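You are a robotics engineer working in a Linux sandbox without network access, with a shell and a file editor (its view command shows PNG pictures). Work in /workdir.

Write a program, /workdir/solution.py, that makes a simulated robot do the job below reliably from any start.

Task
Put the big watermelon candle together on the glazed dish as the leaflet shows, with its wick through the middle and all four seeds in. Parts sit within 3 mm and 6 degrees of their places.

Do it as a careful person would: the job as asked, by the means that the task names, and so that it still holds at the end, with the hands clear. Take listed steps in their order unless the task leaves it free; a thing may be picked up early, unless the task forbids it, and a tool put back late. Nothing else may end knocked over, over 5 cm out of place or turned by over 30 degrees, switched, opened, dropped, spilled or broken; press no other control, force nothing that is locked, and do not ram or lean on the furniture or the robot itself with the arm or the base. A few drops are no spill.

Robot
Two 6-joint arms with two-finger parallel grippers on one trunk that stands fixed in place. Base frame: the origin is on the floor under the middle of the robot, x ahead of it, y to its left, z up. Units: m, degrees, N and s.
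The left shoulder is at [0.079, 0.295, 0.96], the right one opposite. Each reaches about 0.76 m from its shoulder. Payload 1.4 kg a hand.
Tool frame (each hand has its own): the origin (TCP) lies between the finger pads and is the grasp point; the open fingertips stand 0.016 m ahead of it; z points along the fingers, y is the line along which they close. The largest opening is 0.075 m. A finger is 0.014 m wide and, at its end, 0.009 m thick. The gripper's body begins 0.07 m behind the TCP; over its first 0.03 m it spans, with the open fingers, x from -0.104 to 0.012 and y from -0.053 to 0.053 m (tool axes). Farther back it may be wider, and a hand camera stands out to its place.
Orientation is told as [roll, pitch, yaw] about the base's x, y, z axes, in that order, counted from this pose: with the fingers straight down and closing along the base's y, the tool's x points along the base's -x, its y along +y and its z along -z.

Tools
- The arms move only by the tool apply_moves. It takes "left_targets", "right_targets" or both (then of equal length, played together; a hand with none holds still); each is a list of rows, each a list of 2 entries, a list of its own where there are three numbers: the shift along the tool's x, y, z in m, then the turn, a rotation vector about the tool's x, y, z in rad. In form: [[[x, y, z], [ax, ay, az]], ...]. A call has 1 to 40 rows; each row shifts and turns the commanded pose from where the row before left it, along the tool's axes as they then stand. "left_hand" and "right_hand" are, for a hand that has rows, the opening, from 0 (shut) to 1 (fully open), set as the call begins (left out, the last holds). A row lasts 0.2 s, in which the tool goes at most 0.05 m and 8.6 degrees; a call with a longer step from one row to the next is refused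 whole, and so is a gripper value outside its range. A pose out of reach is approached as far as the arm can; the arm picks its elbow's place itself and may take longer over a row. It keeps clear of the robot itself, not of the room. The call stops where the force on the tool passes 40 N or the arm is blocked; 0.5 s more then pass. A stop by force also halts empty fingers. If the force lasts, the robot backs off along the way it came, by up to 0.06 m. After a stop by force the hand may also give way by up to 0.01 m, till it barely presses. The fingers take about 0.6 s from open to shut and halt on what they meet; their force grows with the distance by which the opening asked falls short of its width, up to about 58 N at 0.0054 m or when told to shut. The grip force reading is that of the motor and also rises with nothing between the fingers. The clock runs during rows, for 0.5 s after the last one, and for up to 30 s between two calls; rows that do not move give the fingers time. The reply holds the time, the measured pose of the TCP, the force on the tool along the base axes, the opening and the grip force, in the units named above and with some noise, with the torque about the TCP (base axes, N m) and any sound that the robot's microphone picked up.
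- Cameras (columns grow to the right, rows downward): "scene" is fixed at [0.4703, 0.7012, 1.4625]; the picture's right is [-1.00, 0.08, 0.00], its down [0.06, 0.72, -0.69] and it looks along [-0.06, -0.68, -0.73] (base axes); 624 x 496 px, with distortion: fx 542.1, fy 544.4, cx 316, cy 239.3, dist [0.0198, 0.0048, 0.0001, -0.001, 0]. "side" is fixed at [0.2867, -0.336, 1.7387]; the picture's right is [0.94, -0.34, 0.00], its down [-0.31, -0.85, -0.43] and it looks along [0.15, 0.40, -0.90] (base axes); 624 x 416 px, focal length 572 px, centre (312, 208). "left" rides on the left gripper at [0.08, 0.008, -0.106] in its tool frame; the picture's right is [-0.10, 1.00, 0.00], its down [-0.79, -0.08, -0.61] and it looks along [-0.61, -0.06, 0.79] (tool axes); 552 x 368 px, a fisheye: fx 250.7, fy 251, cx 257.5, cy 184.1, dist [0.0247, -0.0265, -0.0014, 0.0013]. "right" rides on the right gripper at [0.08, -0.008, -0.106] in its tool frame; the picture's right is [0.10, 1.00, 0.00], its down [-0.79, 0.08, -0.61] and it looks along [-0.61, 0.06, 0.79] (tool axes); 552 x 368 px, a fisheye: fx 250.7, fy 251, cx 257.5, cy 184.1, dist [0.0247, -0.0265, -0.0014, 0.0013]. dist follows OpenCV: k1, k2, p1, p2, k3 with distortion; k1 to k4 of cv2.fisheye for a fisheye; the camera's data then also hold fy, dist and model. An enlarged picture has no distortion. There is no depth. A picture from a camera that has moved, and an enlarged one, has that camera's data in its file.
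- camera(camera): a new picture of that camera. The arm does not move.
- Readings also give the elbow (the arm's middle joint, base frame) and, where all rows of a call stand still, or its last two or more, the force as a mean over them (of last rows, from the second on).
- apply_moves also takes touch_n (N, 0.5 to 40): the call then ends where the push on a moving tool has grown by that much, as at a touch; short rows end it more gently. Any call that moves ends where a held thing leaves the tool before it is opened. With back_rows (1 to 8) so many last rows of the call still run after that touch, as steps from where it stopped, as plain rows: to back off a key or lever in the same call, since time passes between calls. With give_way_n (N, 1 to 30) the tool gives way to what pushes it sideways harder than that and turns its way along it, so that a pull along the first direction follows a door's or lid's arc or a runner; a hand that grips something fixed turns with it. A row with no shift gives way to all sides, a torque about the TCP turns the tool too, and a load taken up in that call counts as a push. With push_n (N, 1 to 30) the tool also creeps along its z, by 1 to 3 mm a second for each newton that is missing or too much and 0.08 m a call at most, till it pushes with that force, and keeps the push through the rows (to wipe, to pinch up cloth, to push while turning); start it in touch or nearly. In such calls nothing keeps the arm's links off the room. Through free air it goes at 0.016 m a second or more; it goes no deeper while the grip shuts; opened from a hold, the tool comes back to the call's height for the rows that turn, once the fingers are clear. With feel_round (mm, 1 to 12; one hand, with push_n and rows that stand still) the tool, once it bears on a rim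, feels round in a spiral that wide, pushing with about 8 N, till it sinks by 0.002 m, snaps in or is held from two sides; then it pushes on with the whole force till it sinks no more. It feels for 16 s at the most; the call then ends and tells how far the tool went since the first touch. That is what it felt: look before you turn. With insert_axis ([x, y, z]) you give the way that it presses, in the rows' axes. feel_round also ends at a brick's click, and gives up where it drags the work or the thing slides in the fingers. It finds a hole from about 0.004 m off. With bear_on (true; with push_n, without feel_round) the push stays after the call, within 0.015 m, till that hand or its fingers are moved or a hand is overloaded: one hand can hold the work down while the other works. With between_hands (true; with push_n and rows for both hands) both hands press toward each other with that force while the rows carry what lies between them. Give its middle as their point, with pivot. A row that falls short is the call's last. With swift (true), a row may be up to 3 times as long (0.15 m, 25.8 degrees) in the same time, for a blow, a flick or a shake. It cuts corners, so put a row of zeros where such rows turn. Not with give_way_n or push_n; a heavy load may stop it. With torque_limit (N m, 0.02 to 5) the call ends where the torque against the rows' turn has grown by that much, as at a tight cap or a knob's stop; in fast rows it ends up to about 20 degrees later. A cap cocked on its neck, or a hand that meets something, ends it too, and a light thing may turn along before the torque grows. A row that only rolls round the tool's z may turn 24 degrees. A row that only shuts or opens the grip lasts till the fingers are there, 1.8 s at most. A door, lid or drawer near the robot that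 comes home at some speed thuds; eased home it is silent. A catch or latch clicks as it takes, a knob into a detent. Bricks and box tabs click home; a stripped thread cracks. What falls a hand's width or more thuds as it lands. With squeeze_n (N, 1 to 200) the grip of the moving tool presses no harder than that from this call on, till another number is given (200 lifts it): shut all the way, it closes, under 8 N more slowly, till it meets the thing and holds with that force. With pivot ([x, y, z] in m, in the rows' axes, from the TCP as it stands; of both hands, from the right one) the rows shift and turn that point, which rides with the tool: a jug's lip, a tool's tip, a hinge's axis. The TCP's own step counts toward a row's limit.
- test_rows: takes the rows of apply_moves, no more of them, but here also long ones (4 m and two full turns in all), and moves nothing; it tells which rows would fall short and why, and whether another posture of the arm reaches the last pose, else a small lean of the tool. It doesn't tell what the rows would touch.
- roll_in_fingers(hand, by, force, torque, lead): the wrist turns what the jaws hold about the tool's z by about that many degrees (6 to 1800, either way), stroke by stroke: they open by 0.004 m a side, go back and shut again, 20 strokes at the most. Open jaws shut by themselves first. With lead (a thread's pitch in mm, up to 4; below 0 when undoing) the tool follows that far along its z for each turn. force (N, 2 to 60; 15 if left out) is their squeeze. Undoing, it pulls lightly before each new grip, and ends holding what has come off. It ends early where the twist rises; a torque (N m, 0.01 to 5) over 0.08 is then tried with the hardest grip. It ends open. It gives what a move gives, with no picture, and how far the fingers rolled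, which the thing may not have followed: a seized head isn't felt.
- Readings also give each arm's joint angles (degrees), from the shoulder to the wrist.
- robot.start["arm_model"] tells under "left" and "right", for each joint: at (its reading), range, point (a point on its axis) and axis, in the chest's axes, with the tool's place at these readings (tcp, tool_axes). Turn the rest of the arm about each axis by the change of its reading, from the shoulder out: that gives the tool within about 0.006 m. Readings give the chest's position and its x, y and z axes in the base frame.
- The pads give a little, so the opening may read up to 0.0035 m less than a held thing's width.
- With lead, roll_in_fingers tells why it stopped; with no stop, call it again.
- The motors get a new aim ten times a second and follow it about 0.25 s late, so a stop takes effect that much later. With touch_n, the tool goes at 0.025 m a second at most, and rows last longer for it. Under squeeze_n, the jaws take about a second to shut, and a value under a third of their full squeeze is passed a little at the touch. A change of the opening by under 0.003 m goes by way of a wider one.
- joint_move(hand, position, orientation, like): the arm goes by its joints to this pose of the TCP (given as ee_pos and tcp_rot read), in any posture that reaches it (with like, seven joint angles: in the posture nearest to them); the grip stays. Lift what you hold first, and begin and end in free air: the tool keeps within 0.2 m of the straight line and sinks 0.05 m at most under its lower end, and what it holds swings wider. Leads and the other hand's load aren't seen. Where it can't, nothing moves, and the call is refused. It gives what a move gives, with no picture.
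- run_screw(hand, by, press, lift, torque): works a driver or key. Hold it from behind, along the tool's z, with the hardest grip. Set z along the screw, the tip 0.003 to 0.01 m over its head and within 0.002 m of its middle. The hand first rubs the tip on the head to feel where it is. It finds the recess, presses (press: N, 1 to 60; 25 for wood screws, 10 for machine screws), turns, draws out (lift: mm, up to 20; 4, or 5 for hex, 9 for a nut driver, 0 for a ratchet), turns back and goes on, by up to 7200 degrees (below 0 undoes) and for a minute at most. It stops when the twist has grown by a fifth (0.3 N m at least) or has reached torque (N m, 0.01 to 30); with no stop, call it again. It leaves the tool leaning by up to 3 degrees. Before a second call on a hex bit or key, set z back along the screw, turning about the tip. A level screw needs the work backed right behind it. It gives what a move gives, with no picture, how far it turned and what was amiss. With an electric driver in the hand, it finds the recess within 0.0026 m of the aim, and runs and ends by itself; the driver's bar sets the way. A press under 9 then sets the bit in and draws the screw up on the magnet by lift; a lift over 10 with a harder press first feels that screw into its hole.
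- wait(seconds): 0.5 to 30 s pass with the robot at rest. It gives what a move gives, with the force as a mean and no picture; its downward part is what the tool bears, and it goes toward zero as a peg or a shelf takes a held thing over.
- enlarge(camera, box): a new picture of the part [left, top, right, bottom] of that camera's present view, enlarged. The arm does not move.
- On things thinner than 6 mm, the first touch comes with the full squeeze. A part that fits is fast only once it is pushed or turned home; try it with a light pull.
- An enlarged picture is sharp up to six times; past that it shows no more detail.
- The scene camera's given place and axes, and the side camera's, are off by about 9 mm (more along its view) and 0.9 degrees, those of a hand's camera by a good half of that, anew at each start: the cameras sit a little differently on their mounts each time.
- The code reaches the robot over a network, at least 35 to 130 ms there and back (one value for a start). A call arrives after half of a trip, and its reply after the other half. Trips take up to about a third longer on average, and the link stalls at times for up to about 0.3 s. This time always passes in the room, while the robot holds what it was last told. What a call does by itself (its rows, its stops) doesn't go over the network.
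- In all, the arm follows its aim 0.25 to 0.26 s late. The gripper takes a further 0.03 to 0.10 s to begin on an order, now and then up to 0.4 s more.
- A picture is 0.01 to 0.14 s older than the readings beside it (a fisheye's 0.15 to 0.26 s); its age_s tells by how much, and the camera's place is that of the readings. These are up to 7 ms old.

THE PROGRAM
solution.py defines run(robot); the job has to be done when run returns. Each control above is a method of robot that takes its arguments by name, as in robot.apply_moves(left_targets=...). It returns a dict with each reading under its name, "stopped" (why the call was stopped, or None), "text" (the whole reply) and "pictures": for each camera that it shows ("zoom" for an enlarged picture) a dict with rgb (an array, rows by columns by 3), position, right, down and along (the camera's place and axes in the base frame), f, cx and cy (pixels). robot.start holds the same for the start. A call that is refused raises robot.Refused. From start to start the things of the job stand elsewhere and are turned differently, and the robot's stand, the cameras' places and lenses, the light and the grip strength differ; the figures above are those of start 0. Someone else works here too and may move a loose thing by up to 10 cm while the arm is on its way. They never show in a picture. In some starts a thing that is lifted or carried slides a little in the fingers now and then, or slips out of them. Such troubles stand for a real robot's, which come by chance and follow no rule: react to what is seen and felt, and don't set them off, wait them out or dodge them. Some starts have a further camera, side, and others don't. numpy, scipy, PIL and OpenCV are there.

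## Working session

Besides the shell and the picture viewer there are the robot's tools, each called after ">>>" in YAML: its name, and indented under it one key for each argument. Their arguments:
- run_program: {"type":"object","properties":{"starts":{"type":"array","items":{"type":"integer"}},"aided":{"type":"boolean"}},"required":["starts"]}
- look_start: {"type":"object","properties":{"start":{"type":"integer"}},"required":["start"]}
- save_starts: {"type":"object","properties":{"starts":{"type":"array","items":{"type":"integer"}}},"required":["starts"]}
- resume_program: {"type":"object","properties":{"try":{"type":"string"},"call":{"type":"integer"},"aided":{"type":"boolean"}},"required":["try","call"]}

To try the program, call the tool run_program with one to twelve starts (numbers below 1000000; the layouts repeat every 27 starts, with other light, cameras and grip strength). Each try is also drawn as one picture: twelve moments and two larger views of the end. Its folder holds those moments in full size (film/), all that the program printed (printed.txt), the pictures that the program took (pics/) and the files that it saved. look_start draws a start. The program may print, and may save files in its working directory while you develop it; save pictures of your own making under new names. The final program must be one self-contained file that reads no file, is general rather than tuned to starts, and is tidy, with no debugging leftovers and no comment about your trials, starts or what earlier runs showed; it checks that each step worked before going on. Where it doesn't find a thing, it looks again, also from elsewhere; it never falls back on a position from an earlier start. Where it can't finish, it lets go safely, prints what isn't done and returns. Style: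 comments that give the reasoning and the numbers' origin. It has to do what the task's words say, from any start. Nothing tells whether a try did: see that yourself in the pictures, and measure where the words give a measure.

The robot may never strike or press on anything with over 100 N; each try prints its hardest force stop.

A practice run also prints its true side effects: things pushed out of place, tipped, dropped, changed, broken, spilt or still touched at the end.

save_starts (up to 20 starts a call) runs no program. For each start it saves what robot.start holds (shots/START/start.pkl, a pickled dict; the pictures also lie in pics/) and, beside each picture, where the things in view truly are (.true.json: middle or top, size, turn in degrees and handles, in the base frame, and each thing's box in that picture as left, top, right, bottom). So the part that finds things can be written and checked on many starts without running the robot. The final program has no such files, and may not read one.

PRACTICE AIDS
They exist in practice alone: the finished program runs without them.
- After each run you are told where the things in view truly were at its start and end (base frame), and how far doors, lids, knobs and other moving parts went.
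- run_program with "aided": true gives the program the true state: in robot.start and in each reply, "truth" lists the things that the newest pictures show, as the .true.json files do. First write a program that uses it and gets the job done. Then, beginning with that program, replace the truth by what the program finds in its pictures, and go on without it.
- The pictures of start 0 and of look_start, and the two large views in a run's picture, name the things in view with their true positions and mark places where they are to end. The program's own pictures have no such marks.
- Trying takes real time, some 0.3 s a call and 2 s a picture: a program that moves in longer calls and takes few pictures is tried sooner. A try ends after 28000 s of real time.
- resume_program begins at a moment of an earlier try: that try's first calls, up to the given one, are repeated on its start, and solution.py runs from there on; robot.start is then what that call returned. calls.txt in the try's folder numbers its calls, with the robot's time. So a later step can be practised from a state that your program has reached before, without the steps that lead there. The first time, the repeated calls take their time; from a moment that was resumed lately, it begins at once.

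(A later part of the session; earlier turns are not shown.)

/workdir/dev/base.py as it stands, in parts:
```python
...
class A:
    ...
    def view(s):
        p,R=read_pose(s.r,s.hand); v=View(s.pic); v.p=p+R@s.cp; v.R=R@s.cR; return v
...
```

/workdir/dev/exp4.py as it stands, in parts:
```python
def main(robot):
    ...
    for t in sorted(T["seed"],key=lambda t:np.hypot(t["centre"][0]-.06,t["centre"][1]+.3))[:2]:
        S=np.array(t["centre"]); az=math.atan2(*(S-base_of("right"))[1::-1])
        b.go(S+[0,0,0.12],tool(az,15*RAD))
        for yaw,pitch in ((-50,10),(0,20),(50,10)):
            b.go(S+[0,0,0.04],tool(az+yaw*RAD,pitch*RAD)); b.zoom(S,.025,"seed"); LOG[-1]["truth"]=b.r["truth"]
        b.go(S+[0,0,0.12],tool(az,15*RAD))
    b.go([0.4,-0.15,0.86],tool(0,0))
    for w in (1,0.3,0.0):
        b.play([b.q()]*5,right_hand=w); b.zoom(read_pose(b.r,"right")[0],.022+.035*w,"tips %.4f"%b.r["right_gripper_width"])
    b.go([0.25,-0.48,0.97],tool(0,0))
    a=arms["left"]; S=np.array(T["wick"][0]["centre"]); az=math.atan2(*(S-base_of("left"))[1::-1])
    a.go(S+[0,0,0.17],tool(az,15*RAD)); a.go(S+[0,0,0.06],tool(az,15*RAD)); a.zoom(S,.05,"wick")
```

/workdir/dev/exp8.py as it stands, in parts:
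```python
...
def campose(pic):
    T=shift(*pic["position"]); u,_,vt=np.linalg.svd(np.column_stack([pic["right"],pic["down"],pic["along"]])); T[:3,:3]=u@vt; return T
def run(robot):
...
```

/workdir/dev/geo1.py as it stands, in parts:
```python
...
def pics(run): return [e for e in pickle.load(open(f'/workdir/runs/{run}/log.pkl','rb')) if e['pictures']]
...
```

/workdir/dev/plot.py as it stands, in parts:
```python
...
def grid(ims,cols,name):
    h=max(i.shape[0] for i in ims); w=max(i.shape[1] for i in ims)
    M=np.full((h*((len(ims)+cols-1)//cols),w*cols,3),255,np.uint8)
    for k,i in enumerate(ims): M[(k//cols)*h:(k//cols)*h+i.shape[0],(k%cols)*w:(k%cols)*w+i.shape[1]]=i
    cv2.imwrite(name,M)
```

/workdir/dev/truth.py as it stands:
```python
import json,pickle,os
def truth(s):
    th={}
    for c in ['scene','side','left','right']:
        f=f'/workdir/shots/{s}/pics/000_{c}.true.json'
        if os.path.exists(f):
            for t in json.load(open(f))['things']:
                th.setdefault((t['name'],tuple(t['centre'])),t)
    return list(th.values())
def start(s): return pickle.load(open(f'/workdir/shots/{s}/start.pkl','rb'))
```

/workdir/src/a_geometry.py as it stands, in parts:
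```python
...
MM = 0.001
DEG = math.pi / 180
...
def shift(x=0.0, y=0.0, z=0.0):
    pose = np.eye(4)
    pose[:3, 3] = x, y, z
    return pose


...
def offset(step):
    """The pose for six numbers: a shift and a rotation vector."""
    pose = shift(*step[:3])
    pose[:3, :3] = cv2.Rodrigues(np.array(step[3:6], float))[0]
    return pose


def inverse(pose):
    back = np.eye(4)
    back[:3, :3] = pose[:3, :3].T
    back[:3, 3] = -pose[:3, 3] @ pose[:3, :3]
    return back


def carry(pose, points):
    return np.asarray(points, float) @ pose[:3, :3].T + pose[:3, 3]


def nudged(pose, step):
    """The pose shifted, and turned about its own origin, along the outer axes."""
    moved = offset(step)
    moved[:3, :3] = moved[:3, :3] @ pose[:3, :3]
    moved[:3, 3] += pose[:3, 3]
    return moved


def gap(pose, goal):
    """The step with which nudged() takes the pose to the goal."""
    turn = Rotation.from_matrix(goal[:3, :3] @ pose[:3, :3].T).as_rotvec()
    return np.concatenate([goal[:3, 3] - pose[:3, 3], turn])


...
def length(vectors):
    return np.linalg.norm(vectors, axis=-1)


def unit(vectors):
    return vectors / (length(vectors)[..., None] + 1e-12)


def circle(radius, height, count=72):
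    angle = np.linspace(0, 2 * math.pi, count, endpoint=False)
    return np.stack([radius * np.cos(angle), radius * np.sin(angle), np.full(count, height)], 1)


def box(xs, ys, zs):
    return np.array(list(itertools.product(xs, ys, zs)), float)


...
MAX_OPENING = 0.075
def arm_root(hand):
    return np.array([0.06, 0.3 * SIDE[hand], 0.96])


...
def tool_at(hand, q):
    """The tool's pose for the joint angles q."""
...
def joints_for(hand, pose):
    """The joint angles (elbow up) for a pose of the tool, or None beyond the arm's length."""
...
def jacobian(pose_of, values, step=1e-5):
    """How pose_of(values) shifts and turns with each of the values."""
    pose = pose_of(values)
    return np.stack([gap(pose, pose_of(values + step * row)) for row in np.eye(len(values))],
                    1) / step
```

View /tmp/m.png

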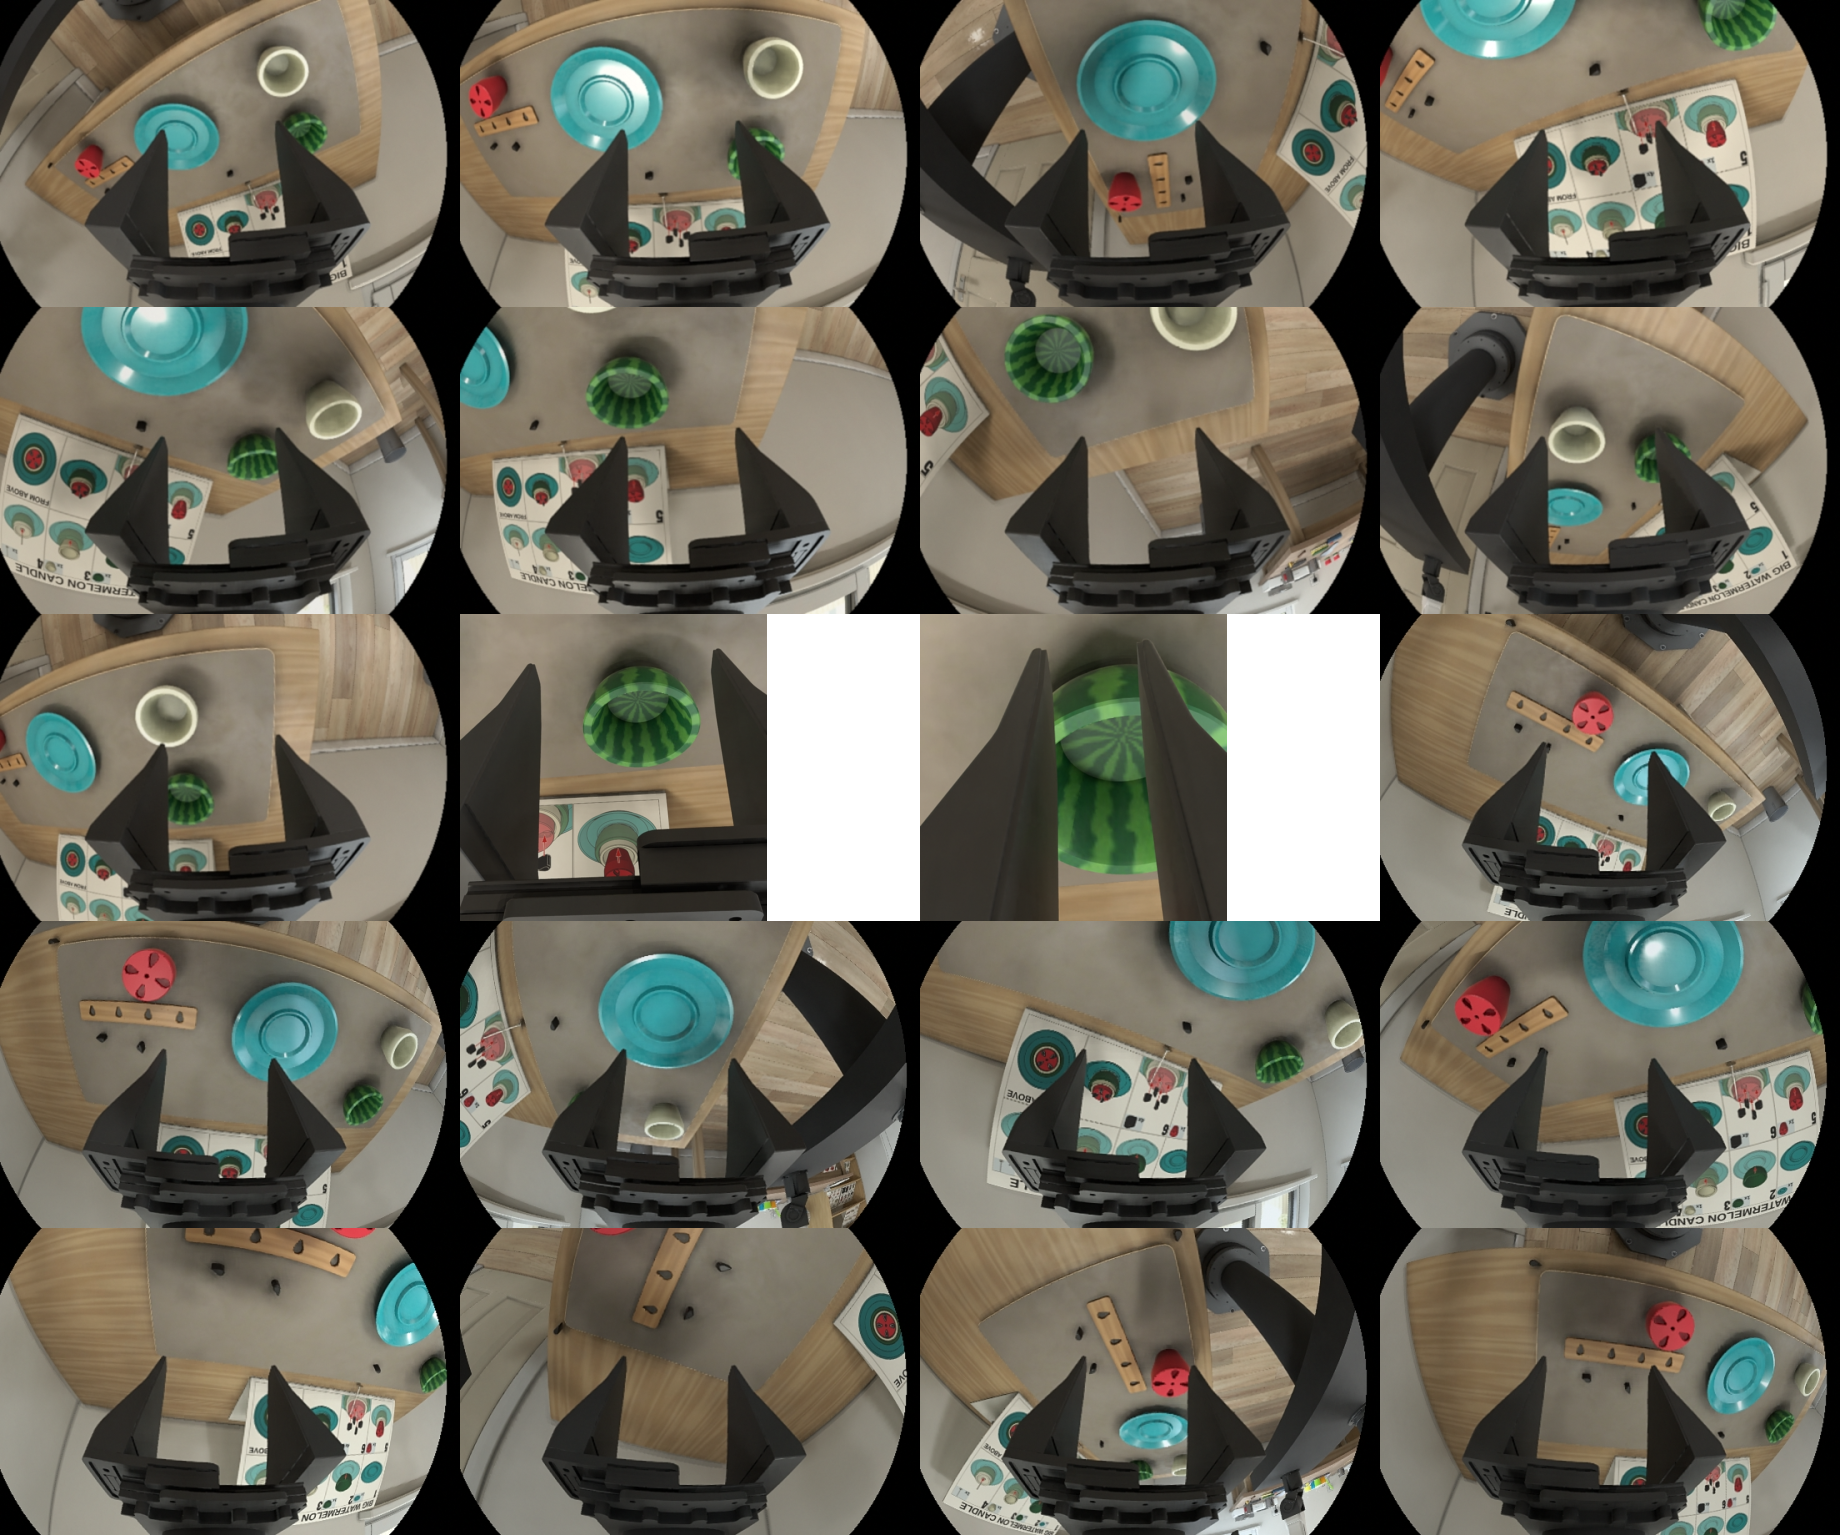

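```bash
cd /workdir/src; cat > b_vision.py <<'E'
# ---------------------------------------------------------------------------------------------
# Pictures
# ---------------------------------------------------------------------------------------------

def ramp(value, low, high):
    return np.clip((value - low) / (high - low), 0.0, 1.0)


def tone(colours, name):
    """How much colours look like a material, from 0 to 1.

    The colours are relative to the grey board's, which takes out the camera's cast and the
    light's strength. Hues are judged by ratios, so that shade does not change them. Each ramp
    lies between the material's value and that of the things it is seen against.
    """
    r, g, b = (colours[..., i] + 0.1 for i in range(3))  # the 0.1 calms the grain in dark pixels
    if name == "red":
        return ramp(r / g, 1.35, 1.9)
    if name == "green":
        return ramp(g / np.maximum(r, b), 1.08, 1.35)
    if name == "teal":
        return ramp(np.minimum(g, b) / r, 1.08, 1.5)
    if name == "wood":
        return ramp(r / b, 1.05, 1.55)
    if name == "grey":
        return 1 - ramp(r / b, 1.0, 1.55)
    if name == "pale":
        return ramp(np.minimum(np.minimum(r, g), b), 0.6, 2.1)
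    return 1 - ramp(np.maximum(np.maximum(r, g), b), 0.3, 1.2)  # dark


def camera_pose(data):
    """Where a picture's camera is read to be."""
    u, _, vt = np.linalg.svd(np.column_stack([data["right"], data["down"], data["along"]]))
    pose = shift(*data["position"])
    pose[:3, :3] = u @ vt
    return pose


def sample(image, pixels):
    """The image's values at pixel places (a pixel's middle lies at its index + 0.5)."""
    flat = np.clip(pixels.reshape(-1, 2), -9, 9999).astype(np.float32) - 0.5
    rows = np.resize(flat, (len(flat) // 1024 + 1, 1024, 2))  # remap takes no very long rows
    values = cv2.remap(image, rows, None, cv2.INTER_LINEAR, borderMode=cv2.BORDER_REPLICATE)
    return values.reshape(-1, *image.shape[2:])[:len(flat)].reshape(pixels.shape[:-1]
                                                                     + image.shape[2:])


class Picture:
    """A hand camera's picture, fisheye or enlarged, with the camera's pose."""

    def __init__(self, data, pose, grey):
        self.colours = (data["rgb"] / grey).astype(np.float32)
        self.pose = pose
        self.focal = np.array([data["f"], data.get("fy", data["f"])], float)
        self.centre = np.array([data["cx"], data["cy"]], float)
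        self.lens = np.array(data["dist"], float) if data.get("model") == "fisheye" else None
        self.size = np.array(self.colours.shape[1::-1])
        self.hidden = np.ones(self.colours.shape[:2], np.uint8)  # 1 where there is nothing to see
        self.hidden[2:-2, 2:-2] = 0
        if self.lens is not None:
            # The fisheye's picture ends in a black ring, some 63 degrees from its axis.
            v, u = np.indices(self.hidden.shape)
            self.hidden[np.hypot(u - self.centre[0], v - self.centre[1]) > 1.05 * data["f"]] = 1

    @property
    def eye(self):
        return self.pose[:3, 3]

    def _bent(self, angle):
        return angle * (1 + angle ** 2 * np.polyval(self.lens[::-1], angle ** 2))

    def pixels(self, points):
        local = (np.asarray(points, float) - self.eye) @ self.pose[:3, :3]
        if self.lens is None:
            scale = 1 / np.maximum(local[..., 2], 1e-4)
        else:
            off_axis = length(local[..., :2]) + 1e-12
            angle = np.minimum(np.arctan2(off_axis, local[..., 2]), 1.5)
            scale = self._bent(angle) / off_axis
        return local[..., :2] * scale[..., None] * self.focal + self.centre

    def rays(self, pixels):
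        flat = (np.asarray(pixels, float) - self.centre) / self.focal
        depth = np.ones(flat.shape[:-1])
        if self.lens is not None:
            angle = bent = length(flat) + 1e-12
            for _ in range(8):
                angle = angle * bent / self._bent(angle)
            depth = bent / np.tan(angle)
        return unit(np.concatenate([flat, depth[..., None]], -1)) @ self.pose[:3, :3].T

    def on_level(self, pixels, height):
        rays = self.rays(pixels)
        return self.eye + rays * ((height - self.eye[2]) / np.minimum(rays[..., 2], -0.02))[..., None]

    def scale_at(self, point):
        """Pixels per metre."""
        return self.focal[0] / length(point - self.eye)

    def sees(self, pixels):
        return sample(self.hidden, pixels) == 0

    def silhouette(self, points, margin=0):
        """A mask of the points' convex hull, grown by the margin in pixels."""
        mask = np.zeros_like(self.hidden)
        corners = np.clip(self.pixels(points) - 0.5, -3000, 3000) * 8
        hull = cv2.convexHull(corners.astype(np.int32))
        cv2.fillConvexPoly(mask, hull, 1, cv2.LINE_8, 3)
        if margin >= 1:
            cv2.polylines(mask, [hull], True, 1, int(2 * margin), cv2.LINE_8, 3)
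        return mask

    def without(self, solids, margin=1.0 * MM):
        """The same picture with convex solids blanked out, each with a margin around it."""
        rest = Picture.__new__(Picture)
        rest.__dict__.update(self.__dict__, hidden=self.hidden.copy())
        for points in solids:
            if ((points - self.eye) @ self.pose[:3, 2]).min() > 0.01 or self.lens is not None:
                rest.hidden |= self.silhouette(points, 1 + margin * self.scale_at(points.mean(0)))
        return rest


# ---------------------------------------------------------------------------------------------
# Fitting a model's edges to pictures
# ---------------------------------------------------------------------------------------------

class Edge:
    """Points along a model's edge; the material lies on the side away from 'outward'."""

    def __init__(self, corners, inside, material, spacing, closed=True):
        corners = np.asarray(corners, float)
        if closed:
            corners = np.vstack([corners, corners[:1]])
        sides = np.diff(corners, axis=0)
        ends = np.cumsum(length(sides))
        places = np.arange(spacing / 2, ends[-1], spacing)
        side = np.searchsorted(ends, places)
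        self.along = unit(sides)[side]
        self.points = corners[side + 1] - self.along * (ends[side] - places)[:, None]
        self.outward = unit(self.points - inside)
        self.material = material

    def only(self, keep):
        self.points, self.along, self.outward = (a[keep] for a in (self.points, self.along,
                                                                   self.outward))
        return self

    def around_hollow(self):
        self.outward = -self.outward
        return self


def outline(points, eye, material, spacing):
    """The edge of a convex solid as seen from the eye."""
    middle = points.mean(0)
    ahead = unit(middle - eye)
    across = np.linalg.svd(ahead[None])[2][1:]
    flat = (points - eye) @ across.T / ((points - eye) @ ahead)[:, None]
    hull = cv2.convexHull(flat.astype(np.float32), returnPoints=False)[:, 0]
    return Edge(points[hull], middle, material, spacing)


def find_edges(picture, pose, edge, reach):
    """Searches across a model's edge, within reach pixels, for the step out of its material.

    Gives the model's points in view, their normals in the picture, the pixels found and whether
    a step was there at all.
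    """
    pixels = picture.pixels(carry(pose, edge.points))
    along, outward = (picture.pixels(carry(pose, edge.points + 1e-4 * way)) - pixels
                      for way in (edge.along, edge.outward))
    normals = unit(along)[:, ::-1] * [1, -1]
    normals *= np.sign(np.sum(normals * outward, 1))[:, None]
    stride = max(0.5, reach / 12)
    steps = np.arange(-math.ceil(reach / stride) - 2, math.ceil(reach / stride) + 3) * stride
    # Three parallel lines, averaged, take out most of the grain.
    lines = (pixels[:, None, None] + steps[:, None] * normals[:, None, None]
             + np.array([-1.2, 0, 1.2])[:, None, None] * unit(along)[:, None, None])
    free = picture.sees(lines[:, 1])
    keep = free[:, len(steps) // 2]
    if not keep.any():
        return edge.points[keep], normals[keep], pixels[keep], keep[keep]
    profile = sample(picture.colours, lines[keep]).mean(1)
    free = free[keep]
    # The drop of the material's tone tells which step is meant. The plain change of colour,
    # which blur does not shift to either side, tells where exactly it lies.
    match = tone(profile, edge.material)
    drop = (match[:, :-4] - match[:, 4:]) * (free[:, :-4] & free[:, 4:])
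    change = length(profile[:, 3:-1] - profile[:, 1:-3]) + length(profile[:, 4:] - profile[:, :-4])
    middle = steps[2:-2]
    score = np.sqrt(np.maximum(drop, 0) * change) * (1 - 0.4 * (middle / reach) ** 2)
    rows = np.arange(len(score))
    best = np.clip(score.argmax(1), 2, len(middle) - 3)
    found = drop[rows, best] > 0.04
    best += np.stack([change[rows, best + k] for k in (-1, 0, 1)]).argmax(0) - 1
    before, at, after = (change[rows, best + k] for k in (-1, 0, 1))
    fine = np.clip((after - before) / np.maximum(4 * at - 2 * before - 2 * after, 1e-6), -1, 1)
    places = pixels[keep] + (middle[best] + fine * stride)[:, None] * normals[keep]
    return edge.points[keep], normals[keep], places, found


class Fit:
    """Moves a model from a guessed pose till its edges lie on those in the pictures.

    edges(eye) gives the model's edges as seen from a point of its own frame. The spread (six
    standard deviations or a covariance, as for nudged) says how far the guess may be off, and
    the reach how far to search at first, in metres.
    """

    EDGE_ERROR = 0.35  # pixels: what is left of an edge's place after a good fit
    INDEPENDENT = 40   # neighbouring points err alike: a picture counts as so many at the most

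    def __init__(self, pictures, edges, guess, spread, reach):
        spread = np.asarray(spread, float)
        prior = np.diag(spread ** -2.0) if spread.ndim == 1 else np.linalg.inv(spread)
        self.pose, self.information = guess, np.zeros((6, 6))
        self.support, self.seen = 0.0, 0
        middle = carry(guess, edges(carry(inverse(guess), pictures[0].eye))[0].points.mean(0))
        reach = max(2.5, reach * pictures[0].scale_at(middle))
        rounds = math.ceil(math.log(reach / 2.5) / math.log(1.5)) + 1
        for pixels in list(np.geomspace(reach, 2.5, rounds)) + [2.5]:
            matches = []
            for picture in pictures:
                eye = carry(inverse(self.pose), picture.eye)
                found = [find_edges(picture, self.pose, edge, pixels) for edge in edges(eye)
                         if len(edge.points)]
                if found:
                    matches.append((picture, *(np.concatenate(a) for a in zip(*found))))
            self.seen = sum(len(match[1]) for match in matches)
            if self.seen < 6:
                self.support = 0.0
                return
            for softness in (0.6, 0.3, 0.2):
                self._step(matches, guess, prior, max(0.6, softness * pixels))
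        self.covariance = np.linalg.inv(self.information + prior)

    def _step(self, matches, guess, prior, softness):
        """One Gauss-Newton step; points farther off than the softness count less and less."""
        self.information, pull, agreeing = np.zeros((6, 6)), np.zeros(6), 0
        for picture, points, normals, places, found in matches:
            points = carry(self.pose, points)
            pixels = picture.pixels(points)
            misses = np.sum((places - pixels) * normals, 1)
            slopes = np.stack([np.sum((picture.pixels(points + 1e-5 * axis) - pixels) * normals, 1)
                               for axis in np.eye(3)], 1) / 1e-5
            slopes = np.hstack([slopes, np.cross(points - self.pose[:3, 3], slopes)])
            weights = found / (1 + (misses / softness) ** 2)
            weights *= (min(1.0, self.INDEPENDENT / max(1, len(points)))
                        / (self.EDGE_ERROR * softness / 0.6) ** 2)
            self.information += slopes.T @ (slopes * weights[:, None])
            pull += slopes.T @ (misses * weights)
            agreeing += np.sum(found & (np.abs(misses) < 2 * softness))
        self.support = agreeing / self.seen
        step = np.linalg.solve(self.information + prior, pull + prior @ gap(self.pose, guess))
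        self.pose = nudged(self.pose, step)


E
cat > /workdir/dev/lib.py <<'E'
import glob,pickle,sys
for f in sorted(glob.glob('/workdir/src/[a-y]_*.py')): exec(compile(open(f).read(),f,'exec'))
from plot import grid,panel
from truth import truth
np.set_printoptions(precision=2,suppress=True,linewidth=200)
U6=np.array([MM]*3+[DEG]*3)
def show(pic,items=(),k=1.0,text='',gain=110,mask=True):
    im=np.clip(pic.colours[...,::-1]*gain,0,255).astype(np.uint8).copy()
    if mask: im[(cv2.dilate(pic.hidden,np.ones((3,3)))>0)&(pic.hidden==0)]=(0,255,255)
    im=cv2.resize(im,None,fx=k,fy=k,interpolation=cv2.INTER_CUBIC if k>1 else cv2.INTER_AREA)
    for edges,pose in items:
        for e in edges(carry(inverse(pose),pic.eye)):
            uv=pic.pixels(carry(pose,e.points))
            if len(uv):
                for u in uv[pic.sees(uv)]*k: im[max(0,int(u[1]-.5)):int(u[1]+1.5),max(0,int(u[0]-.5)):int(u[0]+1.5)]=(255,0,255)
    cv2.putText(im,text,(4,14),0,.45,(255,255,255),1); return im
E
cat > /workdir/dev/fing.py <<'E'
from lib import *
from scipy.optimize import least_squares
S=(0,3,8,9,11,14,16,22,23)
arms=[]
for s in S:
    L=pickle.load(open(f'/workdir/runs/011_start{s}/log.pkl','rb'))
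    for h in ('left','right'):
        g=np.median(np.array([e['pic']['rgb'][20:120,150:400] for e in L if e['hand']==h and e['tag']=='cal']).reshape(-1,3),0)
        arms.append([(Picture(e['pic'],e['mount'],g),e['r'][h+'_gripper_width']) for e in L if e['hand']==h and e['tag']=='tips'])
print(arms[0][0][0].pose,[a[0][1] for a in arms][:4],[a[1][1] for a in arms][:4])
V0=np.array([[6,20,-40],[6,7,-14],[6,6,-10],[6,2.5,14.5],[6,1.3,16],[5,0,15.5],[-6,0,16],[-38,0,-9]])*MM
def edges(V,w):
    def f(eye):
        out=[]
        for s in (1,-1):
            P=(V+[0,w/2,0])*[1,s,1]; ins=(np.array([0,.004+w/2,-.02]))*[1,s,1]
            out.append(Edge(P[:6],P[:6].mean(0)*0+np.array([.006,s*(w/2-.002),-.03]),'dark',.7*MM,closed=False))
            if s*(s*w/2-eye[1])>.008: out.append(Edge(P[5:],np.array([.006,s*(w/2+.01),-.02]),'dark',1.5*MM,closed=False))
        return out
    return f
def fit_arm(a,V,T,reach):
    class Two:pass
    info=[]
    for p,w in a: T=Fit([p],edges(V,w),T,[3*MM]*3+[.3*DEG]*3,reach).pose; reach=min(reach,2*MM)
    return T
Ts=[fit_arm(a,V0,np.eye(4),9*MM) for a in arms]
def pts(V,w,s,i,t): P=(V+[0,w/2,0])*[1,s,1]; return P[i]*(1-t[:,None])+P[i+1]*t[:,None]
V=V0.copy()
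for reach in (14,10,6,4,3,3):
    obs=[]
    for k,a in enumerate(arms):
        for p,w in a:
            eye=carry(inverse(Ts[k]),p.eye)
            for s in (1,-1):
                for i in range(len(V)-1):
                    if i>=5 and s*(s*w/2-eye[1])<.008: continue
                    P=(V+[0,w/2,0])*[1,s,1]; n=length(P[i+1]-P[i])
                    e=Edge(P[i:i+2],np.array([.006,s*(w/2-.002),-.03]) if i<5 else np.array([.006,s*(w/2+.01),-.02]),'dark',n/(12 if n>.008 else 4),closed=False)
                    X,N,M,ok=find_edges(p,Ts[k],e,reach)
                    if ok.any(): obs.append((k,p,w,s,i,length(X[ok]-P[i])/n,N[ok],M[ok]))
    def unpack(y): return V0+y[:V0.size].reshape(-1,3)*MM*3,[offset(z*[3.5*MM,3.5*MM,3.5*MM,.4*DEG,.4*DEG,.4*DEG]) for z in y[V0.size:].reshape(-1,6)]
    def res(y):
        V,Ts=unpack(y)
        return np.concatenate([np.sum((p.pixels(carry(Ts[k],pts(V,w,s,i,t)))-M)*N,1) for k,p,w,s,i,t,N,M in obs]+[y*.7,[(V[4,2]-.016)/1e-5,(V[4,0]+V[6,0])/1e-5,V[6,1]/1e-5,V[5,1]/1e-5,V[7,1]/1e-5]])
    y=np.r_[(V-V0).ravel()/MM/3,np.concatenate([gap(np.eye(4),T)/[3.5*MM,3.5*MM,3.5*MM,.4*DEG,.4*DEG,.4*DEG] for T in Ts])]
    for it in range(3):
        r=res(y); n=len(r)-len(y)-5; J=np.zeros((len(r),len(y)))
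        for j in range(V0.size): d=y.copy(); d[j]+=1e-4; J[:,j]=(res(d)-r)/1e-4
        own=np.r_[np.concatenate([[o[0]]*len(o[5]) for o in obs]),[-1]*V0.size,np.repeat(range(len(arms)),6),[-1]*5]
        for j in range(6):
            d=y.copy(); d[V0.size+j::6]+=1e-4; dr=(res(d)-r)/1e-4
            for k in range(len(arms)): J[own==k,V0.size+6*k+j]=dr[own==k]
        w=np.r_[1/(1+(r[:n]/max(.6,reach/4))**2),np.ones(len(r)-n)]
        y=y-np.linalg.solve(J.T@(J*w[:,None]),J.T@(r*w))
    V,Ts=unpack(y); print(reach,np.median(abs(r[:n])))
print(V/MM); G=np.array([gap(np.eye(4),T)/U6 for T in Ts]); print(G.mean(0),G.std(0))
pickle.dump((V,Ts),open('fing.pkl','wb'))
grid([show(p,[(edges(V,w),Ts[k])],1,gain=170) for k in (0,3,12) for p,w in arms[k]],3,'/tmp/m.png')
E
cd /workdir/dev; time python3 fing.py
```

```text
[[-0.1  -0.79 -0.61  0.08]
 [ 1.   -0.07 -0.06  0.01]
 [ 0.   -0.61  0.79 -0.11]
 [ 0.    0.    0.    1.  ]] [0.075, 0.0753, 0.075, 0.075] [0.0185, 0.0191, 0.0184, 0.0184]
14 0.38904696654374415
10 0.23424662978946545
6 0.21585672034736203
4 0.20520720365909226
3 0.19661145305659816
3 0.1974176902987581
[[  5.87  19.86 -40.07]
 [  6.03   8.16 -12.48]
 [  5.77   7.55  -9.89]
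 [  5.72   3.    15.8 ]
 [  6.22   1.89  16.  ]
 [  5.28  -0.    16.15]
 [ -6.22   0.    15.87]
 [-29.73   0.01 -15.19]]
[ 0.14 -0.02 -2.01 -0.13 -0.    0.03] [3.3  3.73 4.43 0.28 0.24 0.3 ]
real	0m20.078s
user	0m21.448s
sys	0m0.424s
```

View /tmp/m.png

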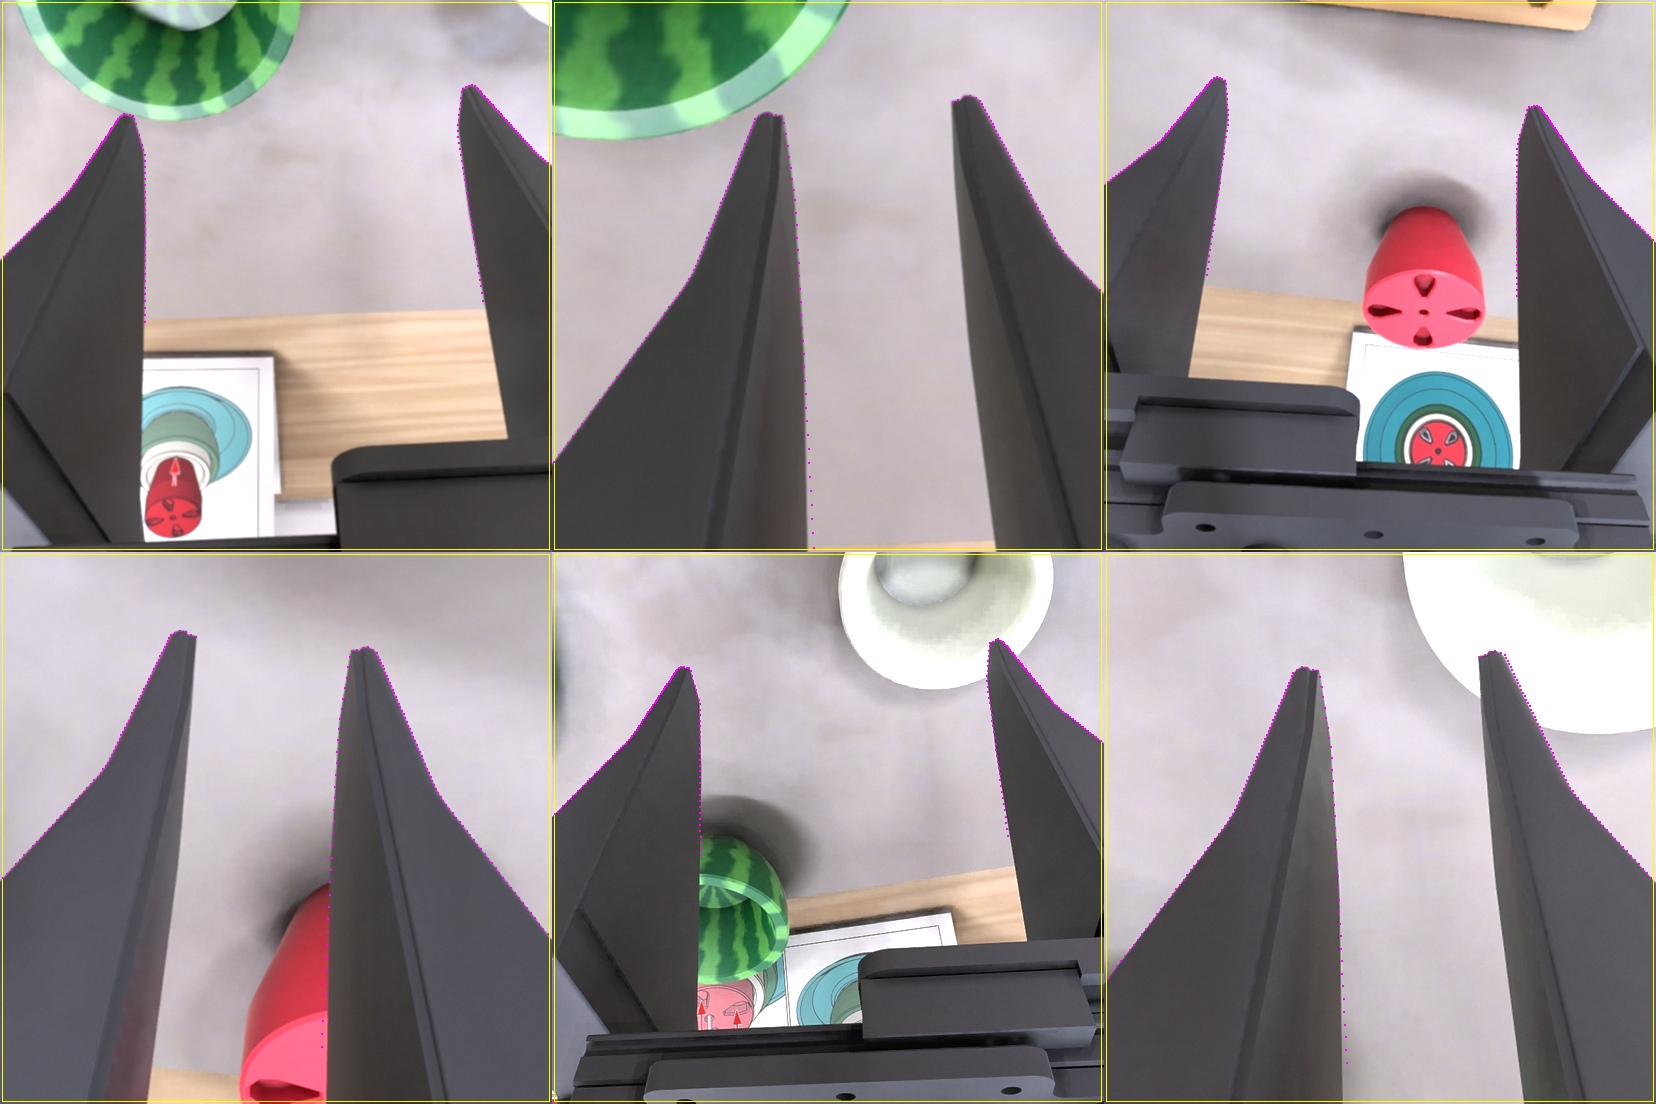

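```bash
cd /workdir/dev; sed -i "s/e\['r'\]\[h+'_gripper_width'\]) for/(.075 if e['r'][h+'_gripper_width']>.05 else .01875)) for/; s/,V\[7,1\]\/1e-5\])/,(V[7,2]+.009)\/1e-5])/; s/\[-38,0,-9\]\]/[-34,1,-9]]/" fing.py; cat >> fing.py <<'E'
D=[]
for a,T in zip(arms,Ts):
    F=Fit([a[0][0]],edges(V,.075),np.eye(4),[4*MM]*3+[.4*DEG]*3,12*MM); D.append(np.r_[gap(T,F.pose)/U6,F.support])
print(np.array(D))
E
python3 fing.py
```

```text
[[-0.1  -0.79 -0.61  0.08]
 [ 1.   -0.07 -0.06  0.01]
 [ 0.   -0.61  0.79 -0.11]
 [ 0.    0.    0.    1.  ]] [0.075, 0.075, 0.075, 0.075] [0.01875, 0.01875, 0.01875, 0.01875]
14 0.5527512377203898
10 0.30738503643973963
6 0.34558370156025764
4 0.333407560312119
3 0.3220858720295391
3 0.3146536852831396
[[  5.71  19.96 -40.08]
 [  5.94   8.2  -12.49]
 [  5.66   7.61  -9.94]
 [  5.78   2.96  15.6 ]
 [  6.12   1.9   16.  ]
 [  5.28  -0.    16.  ]
 [ -6.12   0.    15.71]
 [-28.26   0.01 -13.2 ]]
[ 0.16 -0.   -1.88 -0.12 -0.    0.05] [3.25 3.74 4.42 0.24 0.33 0.31]
[[ 0.07 -0.05 -0.03  0.05 -0.34 -0.08  0.99]
 [-0.01  0.04 -0.02  0.13  0.04  0.11  0.99]
 [ 0.09 -0.03  0.01  0.03 -0.3  -0.01  0.96]
 [ 0.09  0.08 -0.02 -0.03 -0.31  0.08  0.99]
 [ 0.01  0.02 -0.01  0.09 -0.25  0.02  0.98]
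 [-0.12 -0.04 -0.02  0.17  0.26 -0.01  0.99]
 [ 0.07 -0.15 -0.   -0.17 -0.11 -0.23  1.  ]
 [-0.05  0.03  0.04  0.09  0.06  0.07  0.98]
 [-0.09 -0.    0.12 -0.13  0.11 -0.07  0.98]
 [ 0.08  0.1  -0.06  0.07 -0.12  0.15  0.99]
 [ 0.01 -0.02 -0.07 -0.04 -0.08 -0.06  0.99]
 [-0.08  0.01 -0.03  0.13  0.04  0.04  0.96]
 [-0.12  0.08  0.03 -0.12  0.15  0.07  0.99]
 [ 0.05  0.06 -0.02  0.02 -0.17  0.11  1.  ]
 [-0.1   0.1   0.04 -0.04  0.13  0.09  0.98]
 [ 0.2   0.11  0.02  0.1  -0.36  0.08  0.99]
 [-0.07 -0.02 -0.02 -0.1   0.1  -0.11  0.98]
 [ 0.03  0.06 -0.01  0.06 -0.07  0.1   0.98]]
```

```bash
cd /workdir/src; cat > c_shapes.py <<'E'
# ---------------------------------------------------------------------------------------------
# Shapes. Sizes were measured on enlarged pictures; tables are in millimetres.
# ---------------------------------------------------------------------------------------------

TABLE_TOP, BOARD_TOP = 0.730, 0.739
# The following are counted from the middle of the board, which lies square to the robot.
BOARD_HALF = np.array([0.155, 0.350])
DISH_ON_BOARD = np.array([-0.050, 0.0])
RACK_ON_BOARD, RACK_HALF, RACK_HEIGHT = np.array([-0.050, -0.210]), np.array([0.015, 0.085]), 0.005

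# One finger's outline as the hand's camera sees it (tool axes, y from the pad outward): down its
# back to the tip, across the tip, and up the front edge of the pad.
FINGER_LINE = np.array([[5.9, 19.9, -40.1], [6.0, 8.2, -12.5], [5.8, 7.6, -9.9], [5.7, 3.0, 15.8],
                        [6.2, 1.9, 16.0], [5.3, 0, 16.1], [-6.2, 0, 15.9], [-29.7, 0, -15.2]]) * MM
# Cuts through a finger from the tip up: z, its front and back x, and its thickness.
FINGER_CUTS = np.array([[16.2, -6.2, 6.2, 3.0], [-10, -36, 6.2, 7.8], [-70, -100, 8, 35]]) * MM
GRIPPER_BODY = box((-0.104, 0.014), (-0.056, 0.056), (-0.100, -0.066))


def finger_edges(eye):
    """The edges of the fully open fingers."""
    edges = []
    for side in (1, -1):
        line = (FINGER_LINE + [0, MAX_OPENING / 2, 0]) * [1, side, 1]
        inside = np.array([0.006, side * MAX_OPENING / 2, -0.02])
        edges.append(Edge(line[:6], inside - [0, side * 2 * MM, 0], "dark", 0.7 * MM, False))
        edges.append(Edge(line[5:], inside + [0, side * 10 * MM, 0], "dark", 1.5 * MM, False))
    return edges


def gripper_solids(opening):
    """Convex pieces of the gripper that stand in the camera's view."""
    cuts = [box((front, back), (opening / 2, opening / 2 + thick), (z,))
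            for z, front, back, thick in FINGER_CUTS]
    return [GRIPPER_BODY] + [np.vstack(cuts[i:i + 2]) * [1, side, 1]
                             for i in (0, 1) for side in (1, -1)]


def lathe(profile):
    return np.vstack([circle(radius * MM, height * MM) for height, radius in profile])


DISH_SOLID = lathe([(19.5, 78), (21, 75), (1, 60)])


def board_edges(eye):
    """The landmarks for the calibration: the board's rim, the rack and the dish on it."""
    edges = []
    half = BOARD_HALF - 0.5 * MM  # the top edge is eased
    for axis, side in itertools.product((0, 1), (1, -1)):
        ends = np.zeros((2, 3))
        ends[:, axis] = side * half[axis]
        ends[:, 1 - axis] = np.array([1, -1]) * (half[1 - axis] - 0.02)  # short of the corners
        edges.append(Edge(ends, np.zeros(3), "grey", 7 * MM, False))
    rack = box(*zip(RACK_ON_BOARD - RACK_HALF, RACK_ON_BOARD + RACK_HALF), (0, RACK_HEIGHT))
    edges.append(outline(rack, eye, "wood", 8 * MM))
    edges.append(outline(DISH_SOLID + [*DISH_ON_BOARD, 0], eye, "teal", 5 * MM))
    return edges


E
cat > /workdir/dev/cal3.py <<'E'
from lib import *
import time
class Model:
    SPREAD=np.r_[[3*DEG]*6,.03,.03,.012,.7*DEG,.7*DEG,.1*DEG,[1*MM]*3,[.2*DEG]*3,[.012]*6]
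    MID=np.array([0,.6,1.3,1.,0,0])
    NOISE=np.diag(np.array([.6*MM]*3+[.12*DEG]*3)**2)
    def __init__(s,hand,mount): s.hand,s.mount,s.y,s.obs=hand,mount,np.zeros(len(s.SPREAD)),[]; s.cov=np.eye(len(s.y))
    def tool(s,q,y=None):
        e=(s.y if y is None else y)*s.SPREAD; r=shift(*arm_root(s.hand))
        return r@offset(e[6:12])@inverse(r)@tool_at(s.hand,q+e[:6]+e[18:24]*(q-s.MID))@offset(e[12:18])
    def cam(s,q,y=None): return s.tool(q,y)@s.mount
    def noise(s,q):
        A=np.eye(6); l=s.cam(q)[:3,3]-s.tool(q)[:3,3]; A[:3,3:]=np.cross(np.eye(3),l).T
        return A@s.NOISE@A.T
    def spread(s,q):
        J=jacobian(lambda y:s.cam(q,y),s.y); return J@s.cov@J.T+s.noise(q)
    def solve(s):
        for _ in range(3):
            H=np.eye(len(s.y)); g=-s.y.copy(); s.m=[]
            for q,T,I in s.obs:
                J=jacobian(lambda y:s.cam(q,y),s.y); r=gap(s.cam(q),T); W=I@np.linalg.inv(np.eye(6)+s.noise(q)@I); m=r@W@r; s.m.append(m)
                if _>0: W=W/(1+m/30)
                H+=J.T@W@J; g+=J.T@W@r
            s.y=s.y+np.linalg.solve(H,g)
        s.cov=np.linalg.inv(H)
def blob(mask,pic,near=None):
    n,lab,st,ce=cv2.connectedComponentsWithStats(mask.astype(np.uint8)); return lab==1+np.argmax(st[1:,4])
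def calibrate(s,verbose=False):
    L=pickle.load(open(f'/workdir/runs/011_start{s}/log.pkl','rb'))
    D=[t for e in L for t in e.get('truth') or [] if 'dish' in t['name']][0]['centre']; B=shift(D[0]+.05,D[1],BOARD_TOP); out={}
    for h in ('left','right'):
        E=[e for e in L if e['hand']==h and e['tag']=='cal']; tip=[e for e in L if e['hand']==h and e['tag']=='tips'][0]
        def reading(e): return joints_for(h,camera_pose(e['pic'])@inverse(e['mount']))
        p=Picture(E[0]['pic'],camera_pose(E[0]['pic']),1.).without([carry(camera_pose(E[0]['pic'])@inverse(E[0]['mount']),x) for x in gripper_solids(.075)],8*MM)
        uv=p.pixels(carry(B,box(np.linspace(-.13,.13,20),np.linspace(-.3,.3,40),(0,)))); grey=np.median(sample(p.colours,uv[p.sees(uv)]),0)
        F=Fit([Picture(tip['pic'],tip['mount'],grey)],finger_edges,np.eye(4),[4*MM]*3+[.4*DEG]*3,12*MM)
        M=Model(h,inverse(F.pose)@tip['mount']); pics=[]
        for k,e in enumerate(E):
            q=reading(e); cam=M.cam(q); C=M.spread(q)
            p=Picture(e['pic'],cam,grey).without([carry(M.tool(q),x) for x in gripper_solids(.075)],2*MM)
            o=shift(*p.eye); edges=lambda eye,o=o:[moved(x,inverse(o)@B) for x in board_edges(carry(inverse(B)@o,eye))]
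            sd=np.sqrt(np.diag(C)); guess=o
            if k<2:
                teal=(tone(p.colours,'teal')>.5)&(p.hidden==0); m=blob(teal,p); v,u=np.nonzero(m); (cu,cv_),_=cv2.minEnclosingCircle(np.c_[u,v].astype(np.float32)+.5)
                a,b=unit(carry(B,[*DISH_ON_BOARD,.02])-p.eye),p.rays(np.array([cu,cv_]))
                if k==0: guess=nudged(o,np.r_[0,0,0,np.cross(a,b)])
            reach=min(.03,3*length(sd[3:])*.3+.003) if k else .03
            F=Fit([p],edges,guess,C,reach)
            T=o@inverse(F.pose)@cam; p.pose=T; pics.append((p,F.support,F.seen,gap(cam,T)/U6,q))
            if F.support>.5: M.obs.append((q,T,F.information)); M.solve()
        out[h]=(M,pics,grey)
        if verbose: print(s,h[0],'sup',np.array([x[1] for x in pics]),'m',np.round(M.m).astype(int),'grey',grey.round())
    return B,out
def moved(e,T): e.points=carry(T,e.points); e.along=e.along@T[:3,:3].T; e.outward=e.outward@T[:3,:3].T; return e
if __name__=='__main__':
    R={}; ims=[]
    for s in (0,3,8,9,11,14,16,22,23):
        B,out=R[s]=calibrate(s,True)
        if s in(3,): ims+=[show(p,[(board_edges,B)],.8,f'{su:.2f} {n}') for h in out for p,su,n,g,q in out[h][1][:8:2]]
    pickle.dump({s:(B,{h:(M.y,M.mount,M.obs,pics,g) for h,(M,pics,g) in o.items()}) for s,(B,o) in R.items()},open('cal3.pkl','wb'))
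    Y=np.array([M.y for B,o in R.values() for M,_,_ in o.values()]); print(Y.mean(0)); print(Y.std(0))
    grid(ims,4,'/tmp/m.png')
E
cd /workdir/dev; time python3 cal3.py
```

```text
0 l sup [0.96 0.91 0.9  0.89 0.97 0.87 0.82 0.92 0.91] m [3 1 1 2 1 3 1 2 2] grey [133. 132. 116.]
0 r sup [0.61 0.45 0.87 0.88 0.93 0.93 0.87 0.87 0.95] m [593   5  10  24   5   4   5  14] grey [159. 145. 123.]
3 l sup [0.94 0.88 0.88 0.81 0.83 0.79 0.77 0.88 0.93] m [4 2 0 1 0 2 2 1 5] grey [149. 143. 129.]
3 r sup [0.84 0.93 0.86 0.82 0.82 0.82 0.84 0.95 0.87] m [4 1 1 1 1 1 1 2 5] grey [145. 136. 123.]
8 l sup [0.93 0.91 0.93 0.93 0.88 0.93 0.83 0.84 0.95] m [7 1 2 2 1 0 3 4 3] grey [136. 132. 114.]
8 r sup [0.85 0.87 0.82 0.87 0.92 0.92 0.86 0.84 0.89] m [4 2 2 1 2 2 1 1 8] grey [151. 140. 122.]
9 l sup [0.95 0.96 0.88 0.97 0.99 0.99 1.   0.92 0.99] m [4 1 1 1 0 2 1 3 4] grey [130. 123. 104.]
9 r sup [0.95 0.97 0.96 0.97 0.95 0.94 0.96 0.86 0.94] m [4 4 3 2 2 3 1 2 7] grey [135. 130. 113.]
11 l sup [0.94 0.92 0.92 0.91 0.91 0.91 0.8  0.89 0.96] m [2 3 1 2 1 4 0 1 4] grey [133. 112.  92.]
11 r sup [0.93 0.89 0.93 0.76 0.89 0.88 0.92 0.86 0.8 ] m [3 1 3 3 2 2 1 2 5] grey [148. 137. 117.]
14 l sup [0.95 0.95 0.86 0.94 0.93 0.94 0.98 0.86 0.92] m [4 2 1 2 0 2 4 1 7] grey [129. 123. 109.]
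14 r sup [0.89 0.92 0.83 0.96 0.92 0.92 0.95 0.9  0.89] m [3 2 1 1 1 1 1 2 4] grey [140. 129. 111.]
16 l sup [0.96 0.91 0.94 0.87 0.92 0.89 0.85 0.9  0.96] m [4 3 2 5 0 2 1 2 6] grey [112. 106.  94.]
16 r sup [0.85 0.91 0.85 0.82 0.84 0.81 0.88 0.79 0.84] m [4 3 6 5 2 0 2 1 5] grey [149. 148. 135.]
22 l sup [0.96 0.94 0.92 0.96 0.9  0.97 0.81 0.84 0.95] m [2 3 2 1 0 4 1 3 6] grey [126. 120. 106.]
22 r sup [0.9  0.92 0.87 0.97 0.95 0.96 0.96 0.89 0.97] m [3 1 1 1 0 3 2 1 7] grey [131. 123. 107.]
23 l sup [0.96 0.96 0.94 0.96 0.91 0.95 0.89 0.89 0.97] m [5 3 2 2 0 1 1 1 5] grey [152. 146. 130.]
23 r sup [0.88 0.9  0.93 0.97 0.9  0.98 0.88 0.85 0.92] m [5 2 1 5 0 1 1 2 3] grey [135. 127. 110.]
[-0.01  0.01  0.2   0.05 -0.09  0.2   0.06  0.05 -0.29  0.03 -1.17 -0.   -0.11  0.18 -1.06 -0.06 -0.43 -0.04 -0.11 -0.11 -0.57 -1.28 -0.78 -0.1 ]
[0.15 0.21 0.2  0.73 0.49 0.85 0.34 0.11 0.22 0.37 0.5  0.   0.48 0.49 0.18 0.46 0.24 0.09 0.19 0.27 0.35 0.27 0.3  0.06]
real	0m39.367s
user	0m37.186s
sys	0m2.218s
```

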